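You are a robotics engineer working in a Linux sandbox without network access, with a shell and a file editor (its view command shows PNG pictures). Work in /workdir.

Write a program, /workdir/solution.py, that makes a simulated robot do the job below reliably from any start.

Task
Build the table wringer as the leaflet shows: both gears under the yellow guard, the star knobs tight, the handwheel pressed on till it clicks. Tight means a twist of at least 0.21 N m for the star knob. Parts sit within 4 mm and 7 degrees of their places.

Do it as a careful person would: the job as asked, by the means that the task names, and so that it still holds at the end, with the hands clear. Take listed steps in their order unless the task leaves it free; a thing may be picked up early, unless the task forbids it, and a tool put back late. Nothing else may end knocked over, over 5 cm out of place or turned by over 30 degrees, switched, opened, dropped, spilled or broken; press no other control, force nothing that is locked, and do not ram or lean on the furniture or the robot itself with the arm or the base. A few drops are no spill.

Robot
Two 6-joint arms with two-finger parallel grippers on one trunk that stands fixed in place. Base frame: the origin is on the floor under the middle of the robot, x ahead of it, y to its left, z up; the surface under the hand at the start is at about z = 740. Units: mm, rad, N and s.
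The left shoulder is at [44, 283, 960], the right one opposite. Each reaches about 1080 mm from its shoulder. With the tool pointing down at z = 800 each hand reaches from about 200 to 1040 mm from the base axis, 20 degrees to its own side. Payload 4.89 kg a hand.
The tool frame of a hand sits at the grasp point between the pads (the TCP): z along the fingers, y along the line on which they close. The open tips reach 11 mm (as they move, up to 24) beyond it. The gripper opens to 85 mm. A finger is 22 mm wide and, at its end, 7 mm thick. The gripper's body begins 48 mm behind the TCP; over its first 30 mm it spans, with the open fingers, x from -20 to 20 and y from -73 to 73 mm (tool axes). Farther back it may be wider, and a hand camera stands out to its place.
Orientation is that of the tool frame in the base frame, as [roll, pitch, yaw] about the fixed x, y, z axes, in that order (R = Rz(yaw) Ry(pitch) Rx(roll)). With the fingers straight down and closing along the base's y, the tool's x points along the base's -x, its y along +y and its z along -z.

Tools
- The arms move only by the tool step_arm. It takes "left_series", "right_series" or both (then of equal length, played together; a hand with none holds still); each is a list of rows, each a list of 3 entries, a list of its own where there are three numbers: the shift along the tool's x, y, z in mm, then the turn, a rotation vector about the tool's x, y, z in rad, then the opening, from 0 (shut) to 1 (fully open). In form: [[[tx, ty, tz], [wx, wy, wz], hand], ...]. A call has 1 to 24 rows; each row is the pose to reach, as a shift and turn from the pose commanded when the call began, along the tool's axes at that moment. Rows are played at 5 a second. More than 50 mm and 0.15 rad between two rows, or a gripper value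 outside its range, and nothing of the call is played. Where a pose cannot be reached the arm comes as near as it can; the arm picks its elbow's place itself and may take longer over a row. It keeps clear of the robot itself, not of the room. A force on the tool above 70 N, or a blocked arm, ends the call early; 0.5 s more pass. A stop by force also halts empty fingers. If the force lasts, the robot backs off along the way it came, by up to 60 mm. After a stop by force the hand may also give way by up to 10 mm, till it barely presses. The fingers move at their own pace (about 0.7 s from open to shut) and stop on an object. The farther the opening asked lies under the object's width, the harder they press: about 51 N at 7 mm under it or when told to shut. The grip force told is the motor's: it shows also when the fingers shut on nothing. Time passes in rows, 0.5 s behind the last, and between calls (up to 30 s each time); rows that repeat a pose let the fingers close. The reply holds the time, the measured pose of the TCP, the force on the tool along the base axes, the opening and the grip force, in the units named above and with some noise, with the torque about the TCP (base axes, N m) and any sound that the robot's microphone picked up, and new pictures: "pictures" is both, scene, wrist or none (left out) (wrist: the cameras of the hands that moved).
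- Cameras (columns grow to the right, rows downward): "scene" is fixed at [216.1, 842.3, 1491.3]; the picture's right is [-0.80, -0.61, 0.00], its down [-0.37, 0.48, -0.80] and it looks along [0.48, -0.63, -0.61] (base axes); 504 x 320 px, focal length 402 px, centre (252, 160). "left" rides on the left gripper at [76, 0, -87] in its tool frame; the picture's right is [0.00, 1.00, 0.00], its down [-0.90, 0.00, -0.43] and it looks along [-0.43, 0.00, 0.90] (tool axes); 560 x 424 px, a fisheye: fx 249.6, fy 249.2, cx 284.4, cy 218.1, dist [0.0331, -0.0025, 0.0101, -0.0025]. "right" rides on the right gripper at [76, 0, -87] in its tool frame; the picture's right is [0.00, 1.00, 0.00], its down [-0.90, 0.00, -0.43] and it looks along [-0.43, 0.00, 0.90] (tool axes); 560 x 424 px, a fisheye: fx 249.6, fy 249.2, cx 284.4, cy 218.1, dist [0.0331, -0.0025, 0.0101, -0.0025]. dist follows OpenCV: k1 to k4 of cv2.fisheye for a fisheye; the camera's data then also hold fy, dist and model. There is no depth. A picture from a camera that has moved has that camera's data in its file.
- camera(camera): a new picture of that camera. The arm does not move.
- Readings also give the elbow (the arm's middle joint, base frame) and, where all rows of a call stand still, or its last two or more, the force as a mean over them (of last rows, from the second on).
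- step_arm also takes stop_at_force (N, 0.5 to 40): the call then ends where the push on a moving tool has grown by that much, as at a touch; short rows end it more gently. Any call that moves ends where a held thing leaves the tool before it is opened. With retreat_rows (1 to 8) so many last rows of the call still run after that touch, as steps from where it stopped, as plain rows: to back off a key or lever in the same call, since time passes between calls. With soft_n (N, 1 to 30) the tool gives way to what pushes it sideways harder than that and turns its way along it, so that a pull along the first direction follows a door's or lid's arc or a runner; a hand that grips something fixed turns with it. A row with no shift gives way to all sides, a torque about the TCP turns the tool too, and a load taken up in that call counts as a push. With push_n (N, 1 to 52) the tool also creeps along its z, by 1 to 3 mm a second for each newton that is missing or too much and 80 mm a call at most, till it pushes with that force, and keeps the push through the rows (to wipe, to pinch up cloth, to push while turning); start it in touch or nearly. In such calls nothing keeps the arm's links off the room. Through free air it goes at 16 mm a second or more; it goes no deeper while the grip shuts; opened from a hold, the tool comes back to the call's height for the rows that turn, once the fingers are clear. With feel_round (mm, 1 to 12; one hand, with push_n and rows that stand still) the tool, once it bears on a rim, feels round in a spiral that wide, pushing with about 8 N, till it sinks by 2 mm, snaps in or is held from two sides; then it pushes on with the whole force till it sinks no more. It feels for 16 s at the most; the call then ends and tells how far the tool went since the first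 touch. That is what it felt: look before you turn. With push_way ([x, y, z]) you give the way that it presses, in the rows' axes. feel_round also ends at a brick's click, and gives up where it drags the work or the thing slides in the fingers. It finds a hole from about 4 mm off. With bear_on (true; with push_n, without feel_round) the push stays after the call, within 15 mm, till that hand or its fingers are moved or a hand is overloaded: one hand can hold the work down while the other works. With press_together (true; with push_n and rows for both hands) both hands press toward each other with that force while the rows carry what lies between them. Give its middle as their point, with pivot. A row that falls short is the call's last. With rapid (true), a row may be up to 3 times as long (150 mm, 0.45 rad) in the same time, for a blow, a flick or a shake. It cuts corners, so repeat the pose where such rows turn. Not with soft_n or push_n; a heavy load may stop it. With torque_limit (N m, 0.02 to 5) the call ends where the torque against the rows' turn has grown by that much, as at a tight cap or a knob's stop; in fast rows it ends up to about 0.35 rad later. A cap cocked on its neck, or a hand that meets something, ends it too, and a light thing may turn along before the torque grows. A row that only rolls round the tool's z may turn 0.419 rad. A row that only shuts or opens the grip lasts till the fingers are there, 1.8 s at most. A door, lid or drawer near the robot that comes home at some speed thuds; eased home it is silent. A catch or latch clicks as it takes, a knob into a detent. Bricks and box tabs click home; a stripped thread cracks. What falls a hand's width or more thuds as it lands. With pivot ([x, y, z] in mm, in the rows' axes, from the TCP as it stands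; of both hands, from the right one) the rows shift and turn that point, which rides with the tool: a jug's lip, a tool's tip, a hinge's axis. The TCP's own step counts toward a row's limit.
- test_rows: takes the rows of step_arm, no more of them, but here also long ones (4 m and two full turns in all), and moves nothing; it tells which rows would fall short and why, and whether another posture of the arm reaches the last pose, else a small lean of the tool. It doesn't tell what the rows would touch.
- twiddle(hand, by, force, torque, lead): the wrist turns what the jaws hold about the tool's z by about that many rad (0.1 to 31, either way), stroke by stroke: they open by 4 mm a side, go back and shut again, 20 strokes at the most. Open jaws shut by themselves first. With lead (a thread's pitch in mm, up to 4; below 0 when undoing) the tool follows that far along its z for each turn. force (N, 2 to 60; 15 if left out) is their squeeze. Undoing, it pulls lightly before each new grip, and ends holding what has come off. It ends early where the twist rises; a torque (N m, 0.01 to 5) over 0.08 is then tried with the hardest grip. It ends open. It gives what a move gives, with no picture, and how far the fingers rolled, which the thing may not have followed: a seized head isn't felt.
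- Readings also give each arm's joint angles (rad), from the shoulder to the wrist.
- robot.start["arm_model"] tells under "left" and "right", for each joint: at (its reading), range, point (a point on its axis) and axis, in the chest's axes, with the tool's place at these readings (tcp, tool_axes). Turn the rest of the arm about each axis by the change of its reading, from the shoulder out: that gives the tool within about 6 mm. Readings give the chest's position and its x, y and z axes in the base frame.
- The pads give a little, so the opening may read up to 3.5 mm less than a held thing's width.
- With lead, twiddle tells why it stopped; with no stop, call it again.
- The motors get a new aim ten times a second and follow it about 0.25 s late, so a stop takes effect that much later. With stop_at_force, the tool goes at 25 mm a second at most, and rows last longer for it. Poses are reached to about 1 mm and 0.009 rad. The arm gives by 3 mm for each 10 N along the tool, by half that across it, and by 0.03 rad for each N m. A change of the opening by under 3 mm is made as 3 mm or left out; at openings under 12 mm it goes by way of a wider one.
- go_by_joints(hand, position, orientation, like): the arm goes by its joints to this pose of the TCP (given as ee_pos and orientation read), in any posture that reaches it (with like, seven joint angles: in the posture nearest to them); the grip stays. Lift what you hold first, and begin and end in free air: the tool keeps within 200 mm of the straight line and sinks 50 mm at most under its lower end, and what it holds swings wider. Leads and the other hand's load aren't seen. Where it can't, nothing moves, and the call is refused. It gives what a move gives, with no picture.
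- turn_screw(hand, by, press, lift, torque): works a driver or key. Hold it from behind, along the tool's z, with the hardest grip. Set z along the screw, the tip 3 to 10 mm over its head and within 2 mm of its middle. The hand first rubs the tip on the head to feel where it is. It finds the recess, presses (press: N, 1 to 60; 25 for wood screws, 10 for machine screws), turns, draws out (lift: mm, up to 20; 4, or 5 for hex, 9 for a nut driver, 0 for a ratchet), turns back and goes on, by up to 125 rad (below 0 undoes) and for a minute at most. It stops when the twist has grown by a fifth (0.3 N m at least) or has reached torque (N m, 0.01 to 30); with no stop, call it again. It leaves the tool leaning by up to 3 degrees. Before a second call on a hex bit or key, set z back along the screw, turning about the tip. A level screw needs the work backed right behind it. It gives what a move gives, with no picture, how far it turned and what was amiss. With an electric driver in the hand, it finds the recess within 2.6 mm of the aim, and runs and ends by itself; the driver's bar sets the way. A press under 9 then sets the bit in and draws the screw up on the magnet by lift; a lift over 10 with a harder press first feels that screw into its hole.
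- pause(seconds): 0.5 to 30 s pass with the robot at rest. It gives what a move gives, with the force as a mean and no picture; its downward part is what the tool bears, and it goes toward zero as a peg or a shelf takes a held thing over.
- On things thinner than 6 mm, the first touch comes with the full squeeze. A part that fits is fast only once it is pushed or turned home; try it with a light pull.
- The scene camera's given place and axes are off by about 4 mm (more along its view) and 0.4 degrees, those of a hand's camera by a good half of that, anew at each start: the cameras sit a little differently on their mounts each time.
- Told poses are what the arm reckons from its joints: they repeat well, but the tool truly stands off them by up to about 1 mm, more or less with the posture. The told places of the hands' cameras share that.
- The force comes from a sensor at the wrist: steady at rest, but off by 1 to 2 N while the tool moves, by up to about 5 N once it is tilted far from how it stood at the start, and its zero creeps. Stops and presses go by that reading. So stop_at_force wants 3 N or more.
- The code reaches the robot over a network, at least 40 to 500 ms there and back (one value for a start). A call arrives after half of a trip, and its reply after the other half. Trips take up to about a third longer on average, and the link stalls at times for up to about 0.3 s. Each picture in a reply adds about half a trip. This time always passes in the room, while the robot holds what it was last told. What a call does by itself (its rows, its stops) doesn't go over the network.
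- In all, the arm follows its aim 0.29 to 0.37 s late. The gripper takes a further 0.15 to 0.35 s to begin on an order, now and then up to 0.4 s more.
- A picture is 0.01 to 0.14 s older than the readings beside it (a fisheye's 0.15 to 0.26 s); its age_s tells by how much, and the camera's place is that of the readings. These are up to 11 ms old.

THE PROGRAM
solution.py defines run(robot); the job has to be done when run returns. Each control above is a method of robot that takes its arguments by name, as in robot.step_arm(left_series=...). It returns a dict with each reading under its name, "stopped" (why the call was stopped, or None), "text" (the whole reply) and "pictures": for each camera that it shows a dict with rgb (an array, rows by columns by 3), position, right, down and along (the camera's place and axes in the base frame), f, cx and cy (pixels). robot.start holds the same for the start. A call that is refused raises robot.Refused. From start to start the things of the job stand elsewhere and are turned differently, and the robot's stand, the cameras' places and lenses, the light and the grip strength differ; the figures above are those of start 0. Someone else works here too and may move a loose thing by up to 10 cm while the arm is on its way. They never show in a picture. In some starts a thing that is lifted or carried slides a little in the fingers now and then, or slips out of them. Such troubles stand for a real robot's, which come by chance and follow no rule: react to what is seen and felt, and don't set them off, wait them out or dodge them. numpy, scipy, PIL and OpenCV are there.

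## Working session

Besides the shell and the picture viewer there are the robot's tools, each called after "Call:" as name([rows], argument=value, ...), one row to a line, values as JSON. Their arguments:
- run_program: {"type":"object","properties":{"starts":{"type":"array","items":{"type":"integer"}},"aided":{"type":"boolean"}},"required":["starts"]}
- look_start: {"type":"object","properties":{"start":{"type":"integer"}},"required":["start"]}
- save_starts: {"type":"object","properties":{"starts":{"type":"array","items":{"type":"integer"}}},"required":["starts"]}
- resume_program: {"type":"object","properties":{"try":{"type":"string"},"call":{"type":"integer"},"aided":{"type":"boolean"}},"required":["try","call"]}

Start 0 reads:
t: 0.0
left_ee_pos: [554.9, 227.6, 1040.7]
left_orientation: [-3.141, 0.0, -3.142]
left_contact_force: [0.0, 0.0, 0.0]
left_moment: [0.0, 0.0, 0.0]
left_opening: 85.1
left_gripper_force: 0.0
left_joint angles: [0.115, 0.082, 0.0, 1.749, 1.831, 1.571, 0.115]
left_elbow: [94.0, 408.9, 1384.1]
right_ee_pos: [641.7, -262.9, 997.3]
right_orientation: [3.14, 0.0, 3.14]
right_contact_force: [0.0, 0.0, 0.0]
right_moment: [0.0, 0.0, 0.0]
right_opening: 85.1
right_gripper_force: 0.1
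right_joint angles: [0.04, 0.279, 0.0, 1.627, 1.906, 1.569, 0.042]
right_elbow: [176.8, -408.1, 1368.0]
chest position: [-0.0, 0.1, 959.7]
chest axes: [[1.0, -0.0004, 0.0], [0.0004, 1.0, 0.0], [0.0, 0.0, 1.0]]
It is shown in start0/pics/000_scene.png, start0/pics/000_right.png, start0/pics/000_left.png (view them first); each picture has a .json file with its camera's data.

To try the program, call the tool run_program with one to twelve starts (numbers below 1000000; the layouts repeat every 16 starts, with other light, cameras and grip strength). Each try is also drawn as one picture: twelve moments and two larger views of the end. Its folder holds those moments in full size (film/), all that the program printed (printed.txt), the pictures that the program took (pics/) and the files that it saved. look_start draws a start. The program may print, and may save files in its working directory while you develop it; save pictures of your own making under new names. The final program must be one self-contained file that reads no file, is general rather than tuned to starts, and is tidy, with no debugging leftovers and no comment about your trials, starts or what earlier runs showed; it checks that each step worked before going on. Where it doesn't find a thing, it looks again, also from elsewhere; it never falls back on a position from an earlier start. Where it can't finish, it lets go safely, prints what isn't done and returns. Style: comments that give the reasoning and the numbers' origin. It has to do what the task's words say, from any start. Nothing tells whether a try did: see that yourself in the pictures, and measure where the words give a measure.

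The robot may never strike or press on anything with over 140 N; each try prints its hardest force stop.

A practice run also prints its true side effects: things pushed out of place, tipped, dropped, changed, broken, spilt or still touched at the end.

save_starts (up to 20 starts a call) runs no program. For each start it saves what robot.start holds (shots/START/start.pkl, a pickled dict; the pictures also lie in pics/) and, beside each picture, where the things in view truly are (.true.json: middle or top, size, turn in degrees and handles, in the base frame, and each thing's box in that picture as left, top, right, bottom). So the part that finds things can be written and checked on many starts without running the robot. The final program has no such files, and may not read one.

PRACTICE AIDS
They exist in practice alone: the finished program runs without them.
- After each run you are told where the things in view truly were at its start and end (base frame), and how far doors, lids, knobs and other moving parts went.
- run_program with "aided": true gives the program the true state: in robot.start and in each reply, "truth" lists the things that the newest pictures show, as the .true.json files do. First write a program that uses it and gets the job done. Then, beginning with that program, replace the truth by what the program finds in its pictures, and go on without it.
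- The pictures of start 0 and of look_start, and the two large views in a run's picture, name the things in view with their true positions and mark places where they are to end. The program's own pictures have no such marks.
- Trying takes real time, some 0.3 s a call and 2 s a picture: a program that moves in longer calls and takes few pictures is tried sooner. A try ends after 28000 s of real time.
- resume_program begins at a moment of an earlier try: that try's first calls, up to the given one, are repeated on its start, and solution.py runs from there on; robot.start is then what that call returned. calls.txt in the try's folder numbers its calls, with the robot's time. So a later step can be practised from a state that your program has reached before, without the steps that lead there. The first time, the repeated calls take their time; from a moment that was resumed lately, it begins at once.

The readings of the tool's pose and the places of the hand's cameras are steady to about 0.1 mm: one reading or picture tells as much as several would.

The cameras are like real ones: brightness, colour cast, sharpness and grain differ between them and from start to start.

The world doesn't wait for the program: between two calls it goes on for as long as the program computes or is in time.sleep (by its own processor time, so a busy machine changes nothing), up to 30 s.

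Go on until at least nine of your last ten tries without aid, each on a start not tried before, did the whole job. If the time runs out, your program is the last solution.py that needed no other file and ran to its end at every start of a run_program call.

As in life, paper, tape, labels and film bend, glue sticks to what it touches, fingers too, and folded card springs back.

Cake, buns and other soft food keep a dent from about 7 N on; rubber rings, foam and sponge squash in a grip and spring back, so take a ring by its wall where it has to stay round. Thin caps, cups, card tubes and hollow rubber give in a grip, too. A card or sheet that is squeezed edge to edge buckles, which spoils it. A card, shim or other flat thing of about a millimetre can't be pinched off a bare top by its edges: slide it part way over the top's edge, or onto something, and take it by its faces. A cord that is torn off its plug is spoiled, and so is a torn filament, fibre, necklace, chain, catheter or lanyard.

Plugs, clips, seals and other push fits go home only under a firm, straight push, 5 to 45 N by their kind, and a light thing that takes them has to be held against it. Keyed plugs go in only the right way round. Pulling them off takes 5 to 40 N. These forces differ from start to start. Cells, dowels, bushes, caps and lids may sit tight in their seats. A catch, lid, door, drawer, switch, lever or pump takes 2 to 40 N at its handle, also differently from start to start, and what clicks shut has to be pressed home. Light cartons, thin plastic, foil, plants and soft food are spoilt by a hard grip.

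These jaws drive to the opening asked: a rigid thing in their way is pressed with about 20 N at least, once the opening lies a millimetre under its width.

```bash
cd /workdir; ls -laR . | head -60; cat start0/pics/*.json; nproc; free -g; python3 -V; pip list 2>/dev/null
```

```text
.:
total 16
drwxr-xr-x  4 agent agent 4096 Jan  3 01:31 .
drwxr-xr-x 22 root  root  4096 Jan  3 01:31 ..
drwxr-xr-x  2 agent agent 4096 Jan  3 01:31 pics
drwxr-xr-x  3 agent agent 4096 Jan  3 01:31 start0

./pics:
total 8
drwxr-xr-x 2 agent agent 4096 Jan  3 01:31 .
drwxr-xr-x 4 agent agent 4096 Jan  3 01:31 ..

./start0:
total 12
drwxr-xr-x 3 agent agent 4096 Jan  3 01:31 .
drwxr-xr-x 4 agent agent 4096 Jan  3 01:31 ..
drwxr-xr-x 2 agent agent 4096 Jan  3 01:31 pics

./start0/pics:
total 1020
drwxr-xr-x 2 agent agent   4096 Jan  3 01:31 .
drwxr-xr-x 3 agent agent   4096 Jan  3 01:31 ..
-rw-r--r-- 1 agent agent    271 Jan  1  1970 000_left.json
-rw-r--r-- 1 agent agent 371206 Jan  1  1970 000_left.png
-rw-r--r-- 1 agent agent    269 Jan  1  1970 000_right.json
-rw-r--r-- 1 agent agent 381244 Jan  1  1970 000_right.png
-rw-r--r-- 1 agent agent    197 Jan  1  1970 000_scene.json
-rw-r--r-- 1 agent agent 262457 Jan  1  1970 000_scene.png
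{"position": [480.0, 229.3, 1127.0], "right": [0.0008, 1.0, -0.001], "down": [0.9026, -0.0002, 0.4305], "along": [0.4305, -0.0012, -0.9026], "f": 249.6, "cx": 284.4, "cy": 218.1, "fy": 249.2, "dist": [0.0331, -0.0025, 0.0101, -0.0025], "model": "fisheye", "age_s": 0.216}{"position": [566.5, -262.7, 1084.4], "right": [0.0023, 1.0, -0.0], "down": [0.9029, -0.0022, 0.4299], "along": [0.4298, -0.001, -0.9029], "f": 249.6, "cx": 284.4, "cy": 218.1, "fy": 249.2, "dist": [0.0331, -0.0025, 0.0101, -0.0025], "model": "fisheye", "age_s": 0.179}{"position": [216.1, 842.3, 1491.3], "right": [-0.7954, -0.6061, 0.0], "down": [-0.3668, 0.4814, -0.7961], "along": [0.4825, -0.6332, -0.6052], "f": 402.5, "cx": 252.0, "cy": 160.0, "age_s": 0.105}2
               total        used        free      shared  buff/cache   available
Mem:               3           0           3           0           0           3
Swap:              0           0           0
Python 3.13.15
```

View /workdir/start0/pics/000_scene.png

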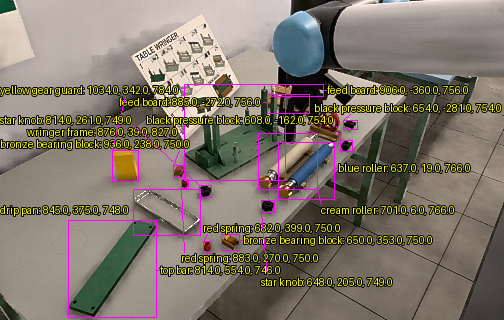

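View /workdir/start0/pics/000_right.png

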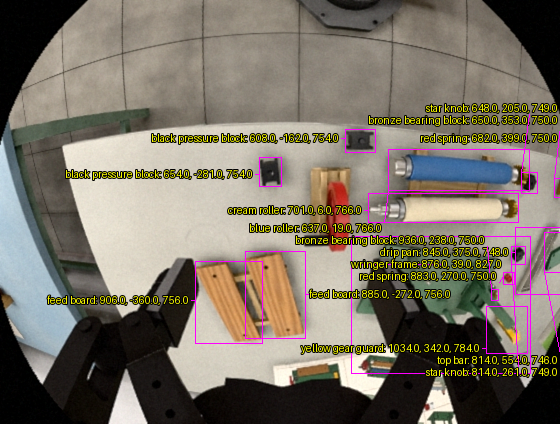

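View /workdir/start0/pics/000_left.png

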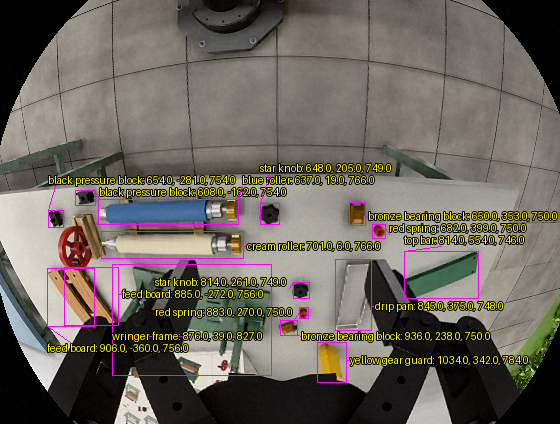

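Call:
save_starts(starts=[0,1,2,3,4,5,6,7,8,9,10,11,12,13,14,15])

```text
shots/0: start.pkl, pics/000_scene.true.json, pics/000_right.true.json, pics/000_left.true.json
shots/1: start.pkl, pics/000_scene.true.json, pics/000_right.true.json, pics/000_left.true.json
shots/2: start.pkl, pics/000_scene.true.json, pics/000_right.true.json, pics/000_left.true.json
shots/3: start.pkl, pics/000_scene.true.json, pics/000_right.true.json, pics/000_left.true.json
shots/4: start.pkl, pics/000_scene.true.json, pics/000_right.true.json, pics/000_left.true.json
shots/5: start.pkl, pics/000_scene.true.json, pics/000_right.true.json, pics/000_left.true.json
shots/6: start.pkl, pics/000_scene.true.json, pics/000_right.true.json, pics/000_left.true.json
shots/7: start.pkl, pics/000_scene.true.json, pics/000_right.true.json, pics/000_left.true.json
shots/8: start.pkl, pics/000_scene.true.json, pics/000_right.true.json, pics/000_left.true.json
shots/9: start.pkl, pics/000_scene.true.json, pics/000_right.true.json, pics/000_left.true.json
shots/10: start.pkl, pics/000_scene.true.json, pics/000_right.true.json, pics/000_left.true.json
shots/11: start.pkl, pics/000_scene.true.json, pics/000_right.true.json, pics/000_left.true.json
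shots/12: start.pkl, pics/000_scene.true.json, pics/000_right.true.json, pics/000_left.true.json
shots/13: start.pkl, pics/000_scene.true.json, pics/000_right.true.json, pics/000_left.true.json
shots/14: start.pkl, pics/000_scene.true.json, pics/000_right.true.json, pics/000_left.true.json
shots/15: start.pkl, pics/000_scene.true.json, pics/000_right.true.json, pics/000_left.true.json
```

```bash
cd /workdir; ls -R shots | head -40; cat shots/0/pics/*scene.true.json; python3 -c "
import cv2, numpy, scipy, PIL; print(cv2.__version__, numpy.__version__, scipy.__version__, PIL.__version__)"; python3 -c "import matplotlib" ; which gcc g++ cc
```

```text
shots:
0
1
10
11
12
13
14
15
2
3
4
5
6
7
8
9

shots/0:
pics
start.pkl

shots/0/pics:
000_left.json
000_left.png
000_left.true.json
000_right.json
000_right.png
000_right.true.json
000_scene.json
000_scene.png
000_scene.true.json

shots/1:
pics
start.pkl

shots/1/pics:
000_left.json
000_left.png
{"time_s": 0.0, "things": [{"name": "wringer frame", "centre": [876.0, 39.0, 827.0], "size": [300.0, 160.0, 175.0], "yaw": -100.0, "tilt": 0, "foot_top_z": [740.0, 915.0], "box": [184, 84, 285, 180]}, {"name": "drip pan", "centre": [845.0, 375.0, 748.0], "size": [190.0, 56.0, 16.0], "yaw": 0.0, "tilt": 0, "foot_top_z": [740.0, 756.0], "box": [133, 189, 200, 235]}, {"name": "bronze bearing block", "centre": [936.0, 238.0, 750.0], "size": [24.0, 36.0, 20.0], "yaw": -153.0, "tilt": 0, "foot_top_z": [740.0, 760.0], "box": [173, 165, 185, 177]}, {"name": "black pressure block", "centre": [608.0, -162.0, 754.0], "size": [24.0, 36.0, 29.0], "yaw": -177.0, "tilt": 0, "foot_top_z": [740.0, 769.0], "box": [340, 140, 352, 151]}, {"name": "red spring", "centre": [883.0, 270.0, 750.0], "size": [18.0, 17.0, 20.0], "yaw": 54.0, "tilt": 0, "foot_top_z":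 [740.0, 760.0], "box": [181, 179, 188, 188]}, {"name": "bronze bearing block", "centre": [650.0, 353.0, 750.0], "size": [24.0, 36.0, 20.0], "yaw": -89.0, "tilt": 0, "foot_top_z": [740.0, 760.0], "box": [221, 234, 239, 250]}, {"name": "black pressure block", "centre": [654.0, -281.0, 754.0], "size": [24.0, 36.0, 29.0], "yaw": -84.0, "tilt": 0, "foot_top_z": [740.0, 769.0], "box": [343, 120, 357, 129]}, {"name": "red spring", "centre": [682.0, 399.0, 750.0], "size": [18.0, 17.0, 20.0], "yaw": 148.0, "tilt": 0, "foot_top_z": [740.0, 760.0], "box": [203, 241, 211, 252]}, {"name": "cream roller", "centre": [701.0, 6.0, 766.0], "size": [36.0, 36.0, 295.0], "yaw": 1.0, "tilt": 90, "foot_top_z": [747.0, 785.0], "box": [258, 133, 317, 189]}, {"name": "blue roller", "centre": [637.0, 19.0, 766.0], "size": [36.0, 36.0, 267.0], "yaw": 1.0, "tilt": 90, "foot_top_z": [747.0, 785.0], "box": [278, 142, 334, 199]}, {"name": "feed board", "centre": [885.0, -272.0, 756.0], "size": [200.0, 58.0, 8.0], "yaw": 13.0, "tilt": 0, "foot_top_z": [752.0, 760.0], "box": [267, 94, 309, 113]}, {"name": "feed board", "centre": [906.0, -360.0, 756.0], "size": [200.0, 58.0, 8.0], "yaw": 13.0, "tilt": 0, "foot_top_z": [752.0, 760.0], "box": [271, 84, 323, 96]}, {"name": "yellow gear guard", "centre": [1034.0, 342.0, 784.0], "size": [24.0, 52.0, 89.0], "yaw": -46.0, "tilt": 0, "foot_top_z": [740.0, 829.0], "box": [112, 150, 138, 181]}, {"name": "top bar", "centre": [814.0, 554.0, 746.0], "size": [252.0, 58.0, 12.0], "yaw": 109.0, "tilt": 0, "foot_top_z": [740.0, 752.0], "box": [68, 220, 156, 317]}, {"name": "star knob", "centre": [648.0, 205.0, 749.0], "size": [32.0, 32.0, 19.0], "yaw": -12.0, "tilt": 0, "foot_top_z": [740.0, 759.0], "box": [261, 200, 274, 212]}, {"name": "star knob", "centre": [814.0, 261.0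, 749.0], "size": [32.0, 32.0, 19.0], "yaw": 115.0, "tilt": 0, "foot_top_z": [740.0, 759.0], "box": [199, 185, 211, 197]}]}4.12.0 2.3.5 1.16.1 12.3.0Traceback (most recent call last):
  File "<string>", line 1, in <module>
    import matplotlib
ModuleNotFoundError: No module named 'matplotlib'
which: no gcc in (/usr/local/sbin:/usr/local/bin:/usr/sbin:/usr/bin:/sbin:/bin)
which: no g++ in (/usr/local/sbin:/usr/local/bin:/usr/sbin:/usr/bin:/sbin:/bin)
which: no cc in (/usr/local/sbin:/usr/local/bin:/usr/sbin:/usr/bin:/sbin:/bin)
```

```bash
cd /workdir; mkdir -p dev view; cat > dev/show.py <<'E'
import json,pickle,glob
for s in range(16):
    T={}
    for c in ['scene','left','right']:
        for t in json.load(open(f'shots/{s}/pics/000_{c}.true.json'))['things']:
            T[(t['name'],tuple(t['centre']))]=t
    st=pickle.load(open(f'shots/{s}/start.pkl','rb'))
    print('==',s, st['left_ee_pos'],st['right_ee_pos'],st.get('chest position'), st['pictures']['scene']['position'])
    for k in sorted(T):
        t=T[k]; print('   ',t['name'],t['centre'],t['size'],t['yaw'],t['tilt'],t['foot_top_z'], {a:b for a,b in t.items() if a not in ('name','centre','size','yaw','tilt','foot_top_z','box')})
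E
python3 dev/show.py | head -120; python3 -c "
import pickle
st=pickle.load(open('shots/0/start.pkl','rb'))
for k,v in st.items():
    if k=='pictures': print({c:{a:(b if a!='rgb' else b.shape) for a,b in p.items()} for c,p in v.items()})
    else: print(k,':',v)
"
python3 -c "
from PIL import Image
im=Image.open('shots/0/pics/000_scene.png'); im.resize((1512,960),Image.LANCZOS).save('view/a.png')
W=Image.new('RGB',(504*4,320*4))
for s in range(16):
    W.paste(Image.open(f'shots/{s}/pics/000_scene.png').resize((504,320)),(504*(s%4),320*(s//4)))
W.save('view/b.png')
"
```

```text
== 0 [554.9, 227.6, 1040.7] [641.7, -262.9, 997.3] [-0.0, 0.1, 959.7] [ 216.1  842.3 1491.3]
    black pressure block [608.0, -162.0, 754.0] [24.0, 36.0, 29.0] -177.0 0 [740.0, 769.0] {}
    black pressure block [654.0, -281.0, 754.0] [24.0, 36.0, 29.0] -84.0 0 [740.0, 769.0] {}
    blue roller [637.0, 19.0, 766.0] [36.0, 36.0, 267.0] 1.0 90 [747.0, 785.0] {}
    bronze bearing block [650.0, 353.0, 750.0] [24.0, 36.0, 20.0] -89.0 0 [740.0, 760.0] {}
    bronze bearing block [936.0, 238.0, 750.0] [24.0, 36.0, 20.0] -153.0 0 [740.0, 760.0] {}
    cream roller [701.0, 6.0, 766.0] [36.0, 36.0, 295.0] 1.0 90 [747.0, 785.0] {}
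    drip pan [845.0, 375.0, 748.0] [190.0, 56.0, 16.0] 0.0 0 [740.0, 756.0] {}
    feed board [885.0, -272.0, 756.0] [200.0, 58.0, 8.0] 13.0 0 [752.0, 760.0] {}
    feed board [906.0, -360.0, 756.0] [200.0, 58.0, 8.0] 13.0 0 [752.0, 760.0] {}
    red spring [682.0, 399.0, 750.0] [18.0, 17.0, 20.0] 148.0 0 [740.0, 760.0] {}
    red spring [883.0, 270.0, 750.0] [18.0, 17.0, 20.0] 54.0 0 [740.0, 760.0] {}
    star knob [648.0, 205.0, 749.0] [32.0, 32.0, 19.0] -12.0 0 [740.0, 759.0] {}
    star knob [814.0, 261.0, 749.0] [32.0, 32.0, 19.0] 115.0 0 [740.0, 759.0] {}
    top bar [814.0, 554.0, 746.0] [252.0, 58.0, 12.0] 109.0 0 [740.0, 752.0] {}
    wringer frame [876.0, 39.0, 827.0] [300.0, 160.0, 175.0] -100.0 0 [740.0, 915.0] {}
    yellow gear guard [1034.0, 342.0, 784.0] [24.0, 52.0, 89.0] -46.0 0 [740.0, 829.0] {}
== 1 [515.3, 220.0, 1087.0] [694.2, -251.7, 1033.6] [0.2, 0.1, 959.9] [ 292.3  718.1 1646.1]
    black pressure block [738.0, -425.0, 754.0] [24.0, 36.0, 29.0] -90.0 0 [740.0, 769.0] {}
    black pressure block [870.0, -148.0, 754.0] [24.0, 36.0, 29.0] -165.0 0 [740.0, 769.0] {}
    blue roller [731.0, 23.0, 766.0] [36.0, 36.0, 267.0] 5.0 90 [747.0, 785.0] {}
    bronze bearing block [682.0, 223.0, 750.0] [24.0, 36.0, 20.0] -94.0 0 [740.0, 760.0] {}
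    bronze bearing block [858.0, 614.0, 750.0] [24.0, 36.0, 20.0] 127.0 0 [740.0, 760.0] {}
    cream roller [796.0, 14.0, 766.0] [36.0, 36.0, 295.0] 5.0 90 [747.0, 785.0] {}
    drip pan [911.0, 349.0, 748.0] [190.0, 56.0, 16.0] -2.0 0 [740.0, 756.0] {}
    feed board [972.0, -367.0, 756.0] [200.0, 58.0, 8.0] -35.0 0 [752.0, 760.0] {}
    feed board [1024.0, -293.0, 756.0] [200.0, 58.0, 8.0] -35.0 0 [752.0, 760.0] {}
    red spring [801.0, 285.0, 750.0] [18.0, 17.0, 20.0] -180.0 0 [740.0, 760.0] {}
    red spring [884.0, 274.0, 750.0] [18.0, 17.0, 20.0] 158.0 0 [740.0, 760.0] {}
    star knob [737.0, 307.0, 749.0] [32.0, 32.0, 19.0] 77.0 0 [740.0, 759.0] {}
    star knob [778.0, 480.0, 749.0] [32.0, 32.0, 19.0] -175.0 0 [740.0, 759.0] {}
    top bar [956.0, 475.0, 746.0] [252.0, 58.0, 12.0] 6.0 0 [740.0, 752.0] {}
    wringer frame [947.0, 87.0, 827.0] [300.0, 160.0, 175.0] -84.0 0 [740.0, 915.0] {}
    yellow gear guard [782.0, 209.0, 784.0] [24.0, 52.0, 89.0] 115.0 0 [740.0, 829.0] {}
== 2 [539.1, 153.9, 1073.8] [587.6, -272.9, 1025.1] [-0.1, -0.1, 960.2] [ 268.   782.9 1464.4]
    black pressure block [749.0, -344.0, 754.0] [24.0, 36.0, 29.0] -146.0 0 [740.0, 769.0] {}
    black pressure block [810.0, -477.0, 754.0] [24.0, 36.0, 29.0] -162.0 0 [740.0, 769.0] {}
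    blue roller [652.0, 1.0, 766.0] [36.0, 36.0, 267.0] 5.0 90 [747.0, 785.0] {}
    bronze bearing block [775.0, 238.0, 750.0] [24.0, 36.0, 20.0] 34.0 0 [740.0, 760.0] {}
    bronze bearing block [1042.0, 161.0, 750.0] [24.0, 36.0, 20.0] -121.0 0 [740.0, 760.0] {}
    cream roller [717.0, -6.0, 766.0] [36.0, 36.0, 295.0] 5.0 90 [747.0, 785.0] {}
    drip pan [969.0, 273.0, 748.0] [190.0, 56.0, 16.0] 159.0 0 [740.0, 756.0] {}
    feed board [892.0, -404.0, 756.0] [200.0, 58.0, 8.0] -3.0 0 [752.0, 760.0] {}
    feed board [896.0, -314.0, 756.0] [200.0, 58.0, 8.0] -3.0 0 [752.0, 760.0] {}
    red spring [648.0, 188.0, 750.0] [18.0, 17.0, 20.0] -172.0 0 [740.0, 760.0] {}
    red spring [725.0, 234.0, 750.0] [18.0, 17.0, 20.0] -38.0 0 [740.0, 760.0] {}
    star knob [655.0, 384.0, 749.0] [32.0, 32.0, 19.0] -43.0 0 [740.0, 759.0] {}
    star knob [800.0, 310.0, 749.0] [32.0, 32.0, 19.0] 77.0 0 [740.0, 759.0] {}
    top bar [935.0, 474.0, 746.0] [252.0, 58.0, 12.0] 0.0 0 [740.0, 752.0] {}
    wringer frame [860.0, -75.0, 827.0] [300.0, 160.0, 175.0] 85.0 0 [740.0, 915.0] {}
    yellow gear guard [712.0, 309.0, 784.0] [24.0, 52.0, 89.0] 24.0 0 [740.0, 829.0] {}
== 3 [619.2, 228.9, 1000.9] [510.9, -231.2, 1028.4] [0.1, -0.1, 959.9] [ 505.6 -626.4 1678.7]
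    black pressure block [635.0, -380.0, 754.0] [24.0, 36.0, 29.0] 153.0 0 [740.0, 769.0] {}
    black pressure block [958.0, -236.0, 754.0] [24.0, 36.0, 29.0] -141.0 0 [740.0, 769.0] {}
    blue roller [662.0, -24.0, 766.0] [36.0, 36.0, 267.0] -1.0 90 [747.0, 785.0] {}
    bronze bearing block [653.0, 348.0, 750.0] [24.0, 36.0, 20.0] -42.0 0 [740.0, 760.0] {}
    bronze bearing block [654.0, 156.0, 750.0] [24.0, 36.0, 20.0] 164.0 0 [740.0, 760.0] {}
    cream roller [726.0, -39.0, 766.0] [36.0, 36.0, 295.0] -1.0 90 [747.0, 785.0] {}
    drip pan [1007.0, 275.0, 748.0] [190.0, 56.0, 16.0] 177.0 0 [740.0, 756.0] {}
    feed board [773.0, -365.0, 756.0] [200.0, 58.0, 8.0] 27.0 0 [752.0, 760.0] {}
    feed board [813.0, -445.0, 756.0] [200.0, 58.0, 8.0] 27.0 0 [752.0, 760.0] {}
    red spring [709.0, 497.0, 750.0] [18.0, 17.0, 20.0] 7.0 0 [740.0, 760.0] {}
    red spring [716.0, 262.0, 750.0] [18.0, 17.0, 20.0] -119.0 0 [740.0, 760.0] {}
    star knob [725.0, 435.0, 749.0] [32.0, 32.0, 19.0] -20.0 0 [740.0, 759.0] {}
    star knob [855.0, 543.0, 749.0] [32.0, 32.0, 19.0] 5.0 0 [740.0, 759.0] {}
    top bar [908.0, 398.0, 746.0] [252.0, 58.0, 12.0] 2.0 0 [740.0, 752.0] {}
    wringer frame [923.0, 6.0, 827.0] [300.0, 160.0, 175.0] -107.0 0 [740.0, 915.0] {}
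    yellow gear guard [860.0, 215.0, 784.0] [24.0, 52.0, 89.0] -137.0 0 [740.0, 829.0] {}
== 4 [677.9, 348.5, 1029.1] [555.2, -235.2, 1044.8] [0.0, 0.0, 960.0] [ 584.1 -535.9 1817.3]
    black pressure block [630.0, -407.0, 754.0] [24.0, 36.0, 29.0] -43.0 0 [740.0, 769.0] {}
    black pressure block [701.0, -410.0, 754.0] [24.0, 36.0, 29.0] 72.0 0 [740.0, 769.0] {}
    blue roller [663.0, 42.0, 766.0] [36.0, 36.0, 267.0] 10.0 90 [747.0, 785.0] {}
    bronze bearing block [735.0, 399.0, 750.0] [24.0, 36.0, 20.0] 171.0 0 [740.0, 760.0] {}
    bronze bearing block [814.0, 340.0, 750.0] [24.0, 36.0, 20.0] -141.0 0 [740.0, 760.0] {}
    cream roller [729.0, 39.0, 766.0] [36.0, 36.0, 295.0] 10.0 90 [747.0, 785.0] {}
    drip pan [961.0, 342.0, 748.0] [190.0, 56.0, 16.0] 177.0 0 [740.0, 756.0] {}
    feed board [896.0, -251.0, 756.0] [200.0, 58.0, 8.0] 20.0 0 [752.0, 760.0] {}
    feed board [927.0, -335.0, 756.0] [200.0, 58.0, 8.0] 20.0 0 [752.0, 760.0] {}
    red spring [649.0, 347.0, 750.0] [18.0, 17.0, 20.0] -118.0 0 [740.0, 760.0] {}
    red spring [733.0, 256.0, 750.0] [18.0, 17.0, 20.0] 53.0 0 [740.0, 760.0] {}
    star knob [669.0, 260.0, 749.0] [32.0, 32.0, 19.0] -27.0 0 [740.0, 759.0] {}
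    star knob [1014.0, 415.0, 749.0] [32.0, 32.0, 19.0] -14.0 0 [740.0, 759.0] {}
    top bar [781.0, 526.0, 746.0] [252.0, 58.0, 12.0] 26.0 0 [740.0, 752.0] {}
    wringer frame [895.0, 31.0, 827.0] [300.0, 160.0, 175.0] -99.0 0 [740.0, 915.0] {}
    yellow gear guard [809.0, 265.0, 784.0] [24.0, 52.0, 89.0] 151.0 0 [740.0, 829.0] {}
== 5 [544.5, 247.6, 1077.6] [521.0, -206.4, 1073.4] [0.1, -0.0, 960.0] [ 606.3  766.2 1487.6]
    black pressure block [733.0, -419.0, 754.0] [24.0, 36.0, 29.0] 34.0 0 [740.0, 769.0] {}
    black pressure block [846.0, -152.0, 754.0] [24.0, 36.0, 29.0] 94.0 0 [740.0, 769.0] {}
    blue roller [704.0, 21.0, 766.0] [36.0, 36.0, 267.0] -11.0 90 [747.0, 785.0] {}
    bronze bearing block [725.0, 402.0, 750.0] [24.0, 36.0, 20.0] 169.0 0 [740.0, 760.0] {}
    bronze bearing block [850.0, -30.0, 750.0] [24.0, 36.0, 20.0] 38.0 0 [740.0, 760.0] {}
    cream roller [765.0, -4.0, 766.0] [36.0, 36.0, 295.0] -11.0 90 [747.0, 785.0] {}
    drip pan [969.0, 232.0, 748.0] [190.0, 56.0, 16.0] 18.0 0 [740.0, 756.0] {}
    feed board [943.0, -436.0, 756.0] [200.0, 58.0, 8.0] -9.0 0 [752.0, 760.0] {}
    feed board [957.0, -347.0, 756.0] [200.0, 58.0, 8.0] -9.0 0 [752.0, 760.0] {}
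    red spring [862.0, 120.0, 750.0] [18.0, 17.0, 20.0] -12.0 0 [740.0, 760.0] {}
    red spring [957.0, 124.0, 750.0] [18.0, 17.0, 20.0] -35.0 0 [740.0, 760.0] {}
    star knob [668.0, 408.0, 749.0] [32.0, 32.0, 19.0] -34.0 0 [740.0, 759.0] {}
    star knob [693.0, 214.0, 749.0] [32.0, 32.0, 19.0] 23.0 0 [740.0, 759.0] {}
    top bar [915.0, 360.0, 746.0] [252.0, 58.0, 12.0] -4.0 0 [740.0, 752.0] {}
    wringer frame [989.0, -66.0, 827.0] [300.0, 160.0, 175.0] -99.0 0 [740.0, 915.0] {}
    yellow gear guard [804.0, 453.0, 784.0] [24.0, 52.0, 89.0] 109.0 0 [740.0, 829.0] {}
== 6 [524.7, 197.4, 1052.9] [522.4, -203.6, 998.1] [0.1, -0.1, 960.0] [ 538.4 -618.9 1749.4]
    black pressure block [651.0, -454.0, 754.0] [24.0, 36.0, 29.0] -123.0 0 [740.0, 769.0] {}
    black pressure block [728.0, -377.0, 754.0] [24.0, 36.0, 29.0] 114.0 0 [740.0, 769.0] {}
    blue roller [666.0, 27.0, 766.0] [36.0, 36.0, 267.0] 11.0 90 [747.0, 785.0] {}
    bronze bearing block [703.0, 251.0, 750.0] [24.0, 36.0, 20.0] -155.0 0 [740.0, 760.0] {}
    bronze bearing block [774.0, 523.0, 750.0] [24.0, 36.0, 20.0] 114.0 0 [740.0, 760.0] {}
    cream roller [731.0, 26.0, 766.0] [36.0, 36.0, 295.0] 11.0 90 [747.0, 785.0] {}
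    drip pan [817.0, 352.0, 748.0] [190.0, 56.0, 16.0] -6.0 0 [740.0, 756.0] {}
    feed board [908.0, -399.0, 756.0] [200.0, 58.0, 8.0] -9.0 0 [752.0, 760.0] {}
    feed board [922.0, -310.0, 756.0] [200.0, 58.0, 8.0] -9.0 0 [752.0, 760.0] {}
    red spring [655.0, 257.0, 750.0] [18.0, 17.0, 20.0] 24.0 0 [740.0, 760.0] {}
    red spring [1022.0, 196.0, 750.0] [18.0, 17.0, 20.0] -163.0 0 [740.0, 760.0] {}
    star knob [684.0, 522.0, 749.0] [32.0, 32.0, 19.0] 58.0 0 [740.0, 759.0] {}
    star knob [871.0, 589.0, 749.0] [32.0, 32.0, 19.0] 140.0 0 [740.0, 759.0] {}
    top bar [749.0, 441.0, 746.0] [252.0, 58.0, 12.0] 2.0 0 [740.0, 752.0] {}
    wringer frame [928.0, 6.0, 827.0] [300.0, 160.0, 175.0] -77.0 0 [740.0, 915.0] {}
    yellow gear guard [943.0, 267.0, 784.0] [24.0, 52.0, 89.0] -28.0 0 [740.0, 829.0] {}
== 7 [558.2, 220.7, 1065.4] [614.8, -319.9, 1043.7] [-0.0, -0.0, 959.8] [ 578.1  844.3 1515. ]
stopped : None
text : t: 0.0
left_ee_pos: [554.9, 227.6, 1040.7]
left_orientation: [-3.141, 0.0, -3.142]
left_contact_force: [0.0, 0.0, 0.0]
left_moment: [0.0, 0.0, 0.0]
left_opening: 85.1
left_gripper_force: 0.0
left_joint angles: [0.115, 0.082, 0.0, 1.749, 1.831, 1.571, 0.115]
left_elbow: [94.0, 408.9, 1384.1]
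right_ee_pos: [641.7, -262.9, 997.3]
right_orientation: [3.14, 0.0, 3.14]
right_contact_force: [0.0, 0.0, 0.0]
right_moment: [0.0, 0.0, 0.0]
right_opening: 85.1
right_gripper_force: 0.1
right_joint angles: [0.04, 0.279, 0.0, 1.627, 1.906, 1.569, 0.042]
right_elbow: [176.8, -408.1, 1368.0]
chest position: [-0.0, 0.1, 959.7]
chest axes: [[1.0, -0.0004, 0.0], [0.0004, 1.0, 0.0], [0.0, 0.0, 1.0]]
t : 0.0
left_ee_pos : [554.9, 227.6, 1040.7]
left_orientation : [-3.141, 0.0, -3.142]
left_contact_force : [0.0, 0.0, 0.0]
left_moment : [0.0, 0.0, 0.0]
left_opening : 85.1
left_gripper_force : 0.0
left_joint angles : [0.115, 0.082, 0.0, 1.749, 1.831, 1.571, 0.115]
left_elbow : [94.0, 408.9, 1384.1]
right_ee_pos : [641.7, -262.9, 997.3]
right_orientation : [3.14, 0.0, 3.14]
right_contact_force : [0.0, 0.0, 0.0]
right_moment : [0.0, 0.0, 0.0]
right_opening : 85.1
right_gripper_force : 0.1
right_joint angles : [0.04, 0.279, 0.0, 1.627, 1.906, 1.569, 0.042]
right_elbow : [176.8, -408.1, 1368.0]
chest position : [-0.0, 0.1, 959.7]
chest axes : [[1.0, -0.0004, 0.0], [0.0004, 1.0, 0.0], [0.0, 0.0, 1.0]]
{'scene': {'position': array([ 216.1,  842.3, 1491.3]), 'right': array([-0.7954, -0.6061,  0.    ]), 'down': array([-0.3668,  0.4814, -0.7961]), 'along': array([ 0.4825, -0.6332, -0.6052]), 'f': 402.5, 'cx': 252.0, 'cy': 160.0, 'age_s': 0.105, 'rgb': (320, 504, 3)}, 'right': {'position': array([ 566.5, -262.7, 1084.4]), 'right': array([ 0.0023,  1.    , -0.    ]), 'down': array([ 0.9029, -0.0022,  0.4299]), 'along': array([ 0.4298, -0.001 , -0.9029]), 'f': 249.6, 'cx': 284.4, 'cy': 218.1, 'fy': 249.2, 'dist': array([ 0.0331, -0.0025,  0.0101, -0.0025]), 'model': 'fisheye', 'age_s': 0.179, 'rgb': (424, 560, 3)}, 'left': {'position': array([ 480. ,  229.3, 1127. ]), 'right': array([ 8.e-04,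  1.e+00, -1.e-03]), 'down': array([ 9.026e-01, -2.000e-04,  4.305e-01]), 'along': array([ 0.4305, -0.0012, -0.9026]), 'f': 249.6, 'cx': 284.4, 'cy': 218.1, 'fy': 249.2, 'dist': array([ 0.0331, -0.0025,  0.0101, -0.0025]), 'model': 'fisheye', 'age_s': 0.216, 'rgb': (424, 560, 3)}}
arm_model : {'left': {'at': [0.11484, 0.08221, 0.0, 1.74899, 1.83137, 1.57045, 0.11502], 'range': [[-2.96706, 2.96706], [-1.65806, 1.95477], [0.0, 0.0], [0.03491, 2.86234], [-1.15192, 4.76475], [-2.96706, 2.96706], [-3.05433, 3.05433]], 'point': [[60.0, 420.0, 0.0], [44.2, 282.9, 0.0], [44.2, 282.9, 0.0], [93.9, 409.0, 423.6], [470.2, 365.6, 322.6], [455.6, 239.5, 322.6], [555.0, 228.0, 222.6]], 'axis': [[0.0, 0.0, -1.0], [0.1146, 0.9934, 0.0], [0.0, 0.0, 0.0], [0.1146, 0.9934, 0.0], [-0.1146, -0.9934, 0.0], [0.9934, -0.1146, 0.0001], [0.0, 0.0003, 1.0]], 'slides': [False, False, False, False, False, False, False], 'tcp': [555.0, 227.9, 80.6], 'tool_axes': [[-1.0, -0.0001, 0.0], [-0.0001, 1.0, -0.0003], [0.0, -0.0003, -1.0]]}, 'right': {'at': [0.03962, 0.28013, 0.0, 1.6263, 1.90573, 1.56992, 0.04119], 'range': [[-2.96706, 2.96706], [-1.65806, 1.95477], [0.0, 0.0], [0.03491, 2.86234], [-1.15192, 4.76475], [-2.96706, 2.96706], [-3.05433, 3.05433]], 'point': [[60.0, -420.0, 0.0], [54.5, -282.1, 0.0], [54.5, -282.1, 0.0], [177.1, -408.4, 408.4], [547.0, -393.7, 279.4], [541.9, -266.8, 279.4], [641.8, -262.8, 179.3]], 'axis': [[0.0, 0.0, 1.0], [-0.0396, 0.9992, 0.0], [0.0, 0.0, 0.0], [-0.0396, 0.9992, 0.0], [0.0396, -0.9992, 0.0], [-0.9992, -0.0396, 0.0005], [-0.0006, 0.0009, -1.0]], 'slides': [False, False, False, False, False, False, False], 'tcp': [641.7, -262.6, 37.3], 'tool_axes': [[-1.0, 0.0015, 0.0006], [0.0015, 1.0, 0.0009], [-0.0006, 0.0009, -1.0]]}}
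```

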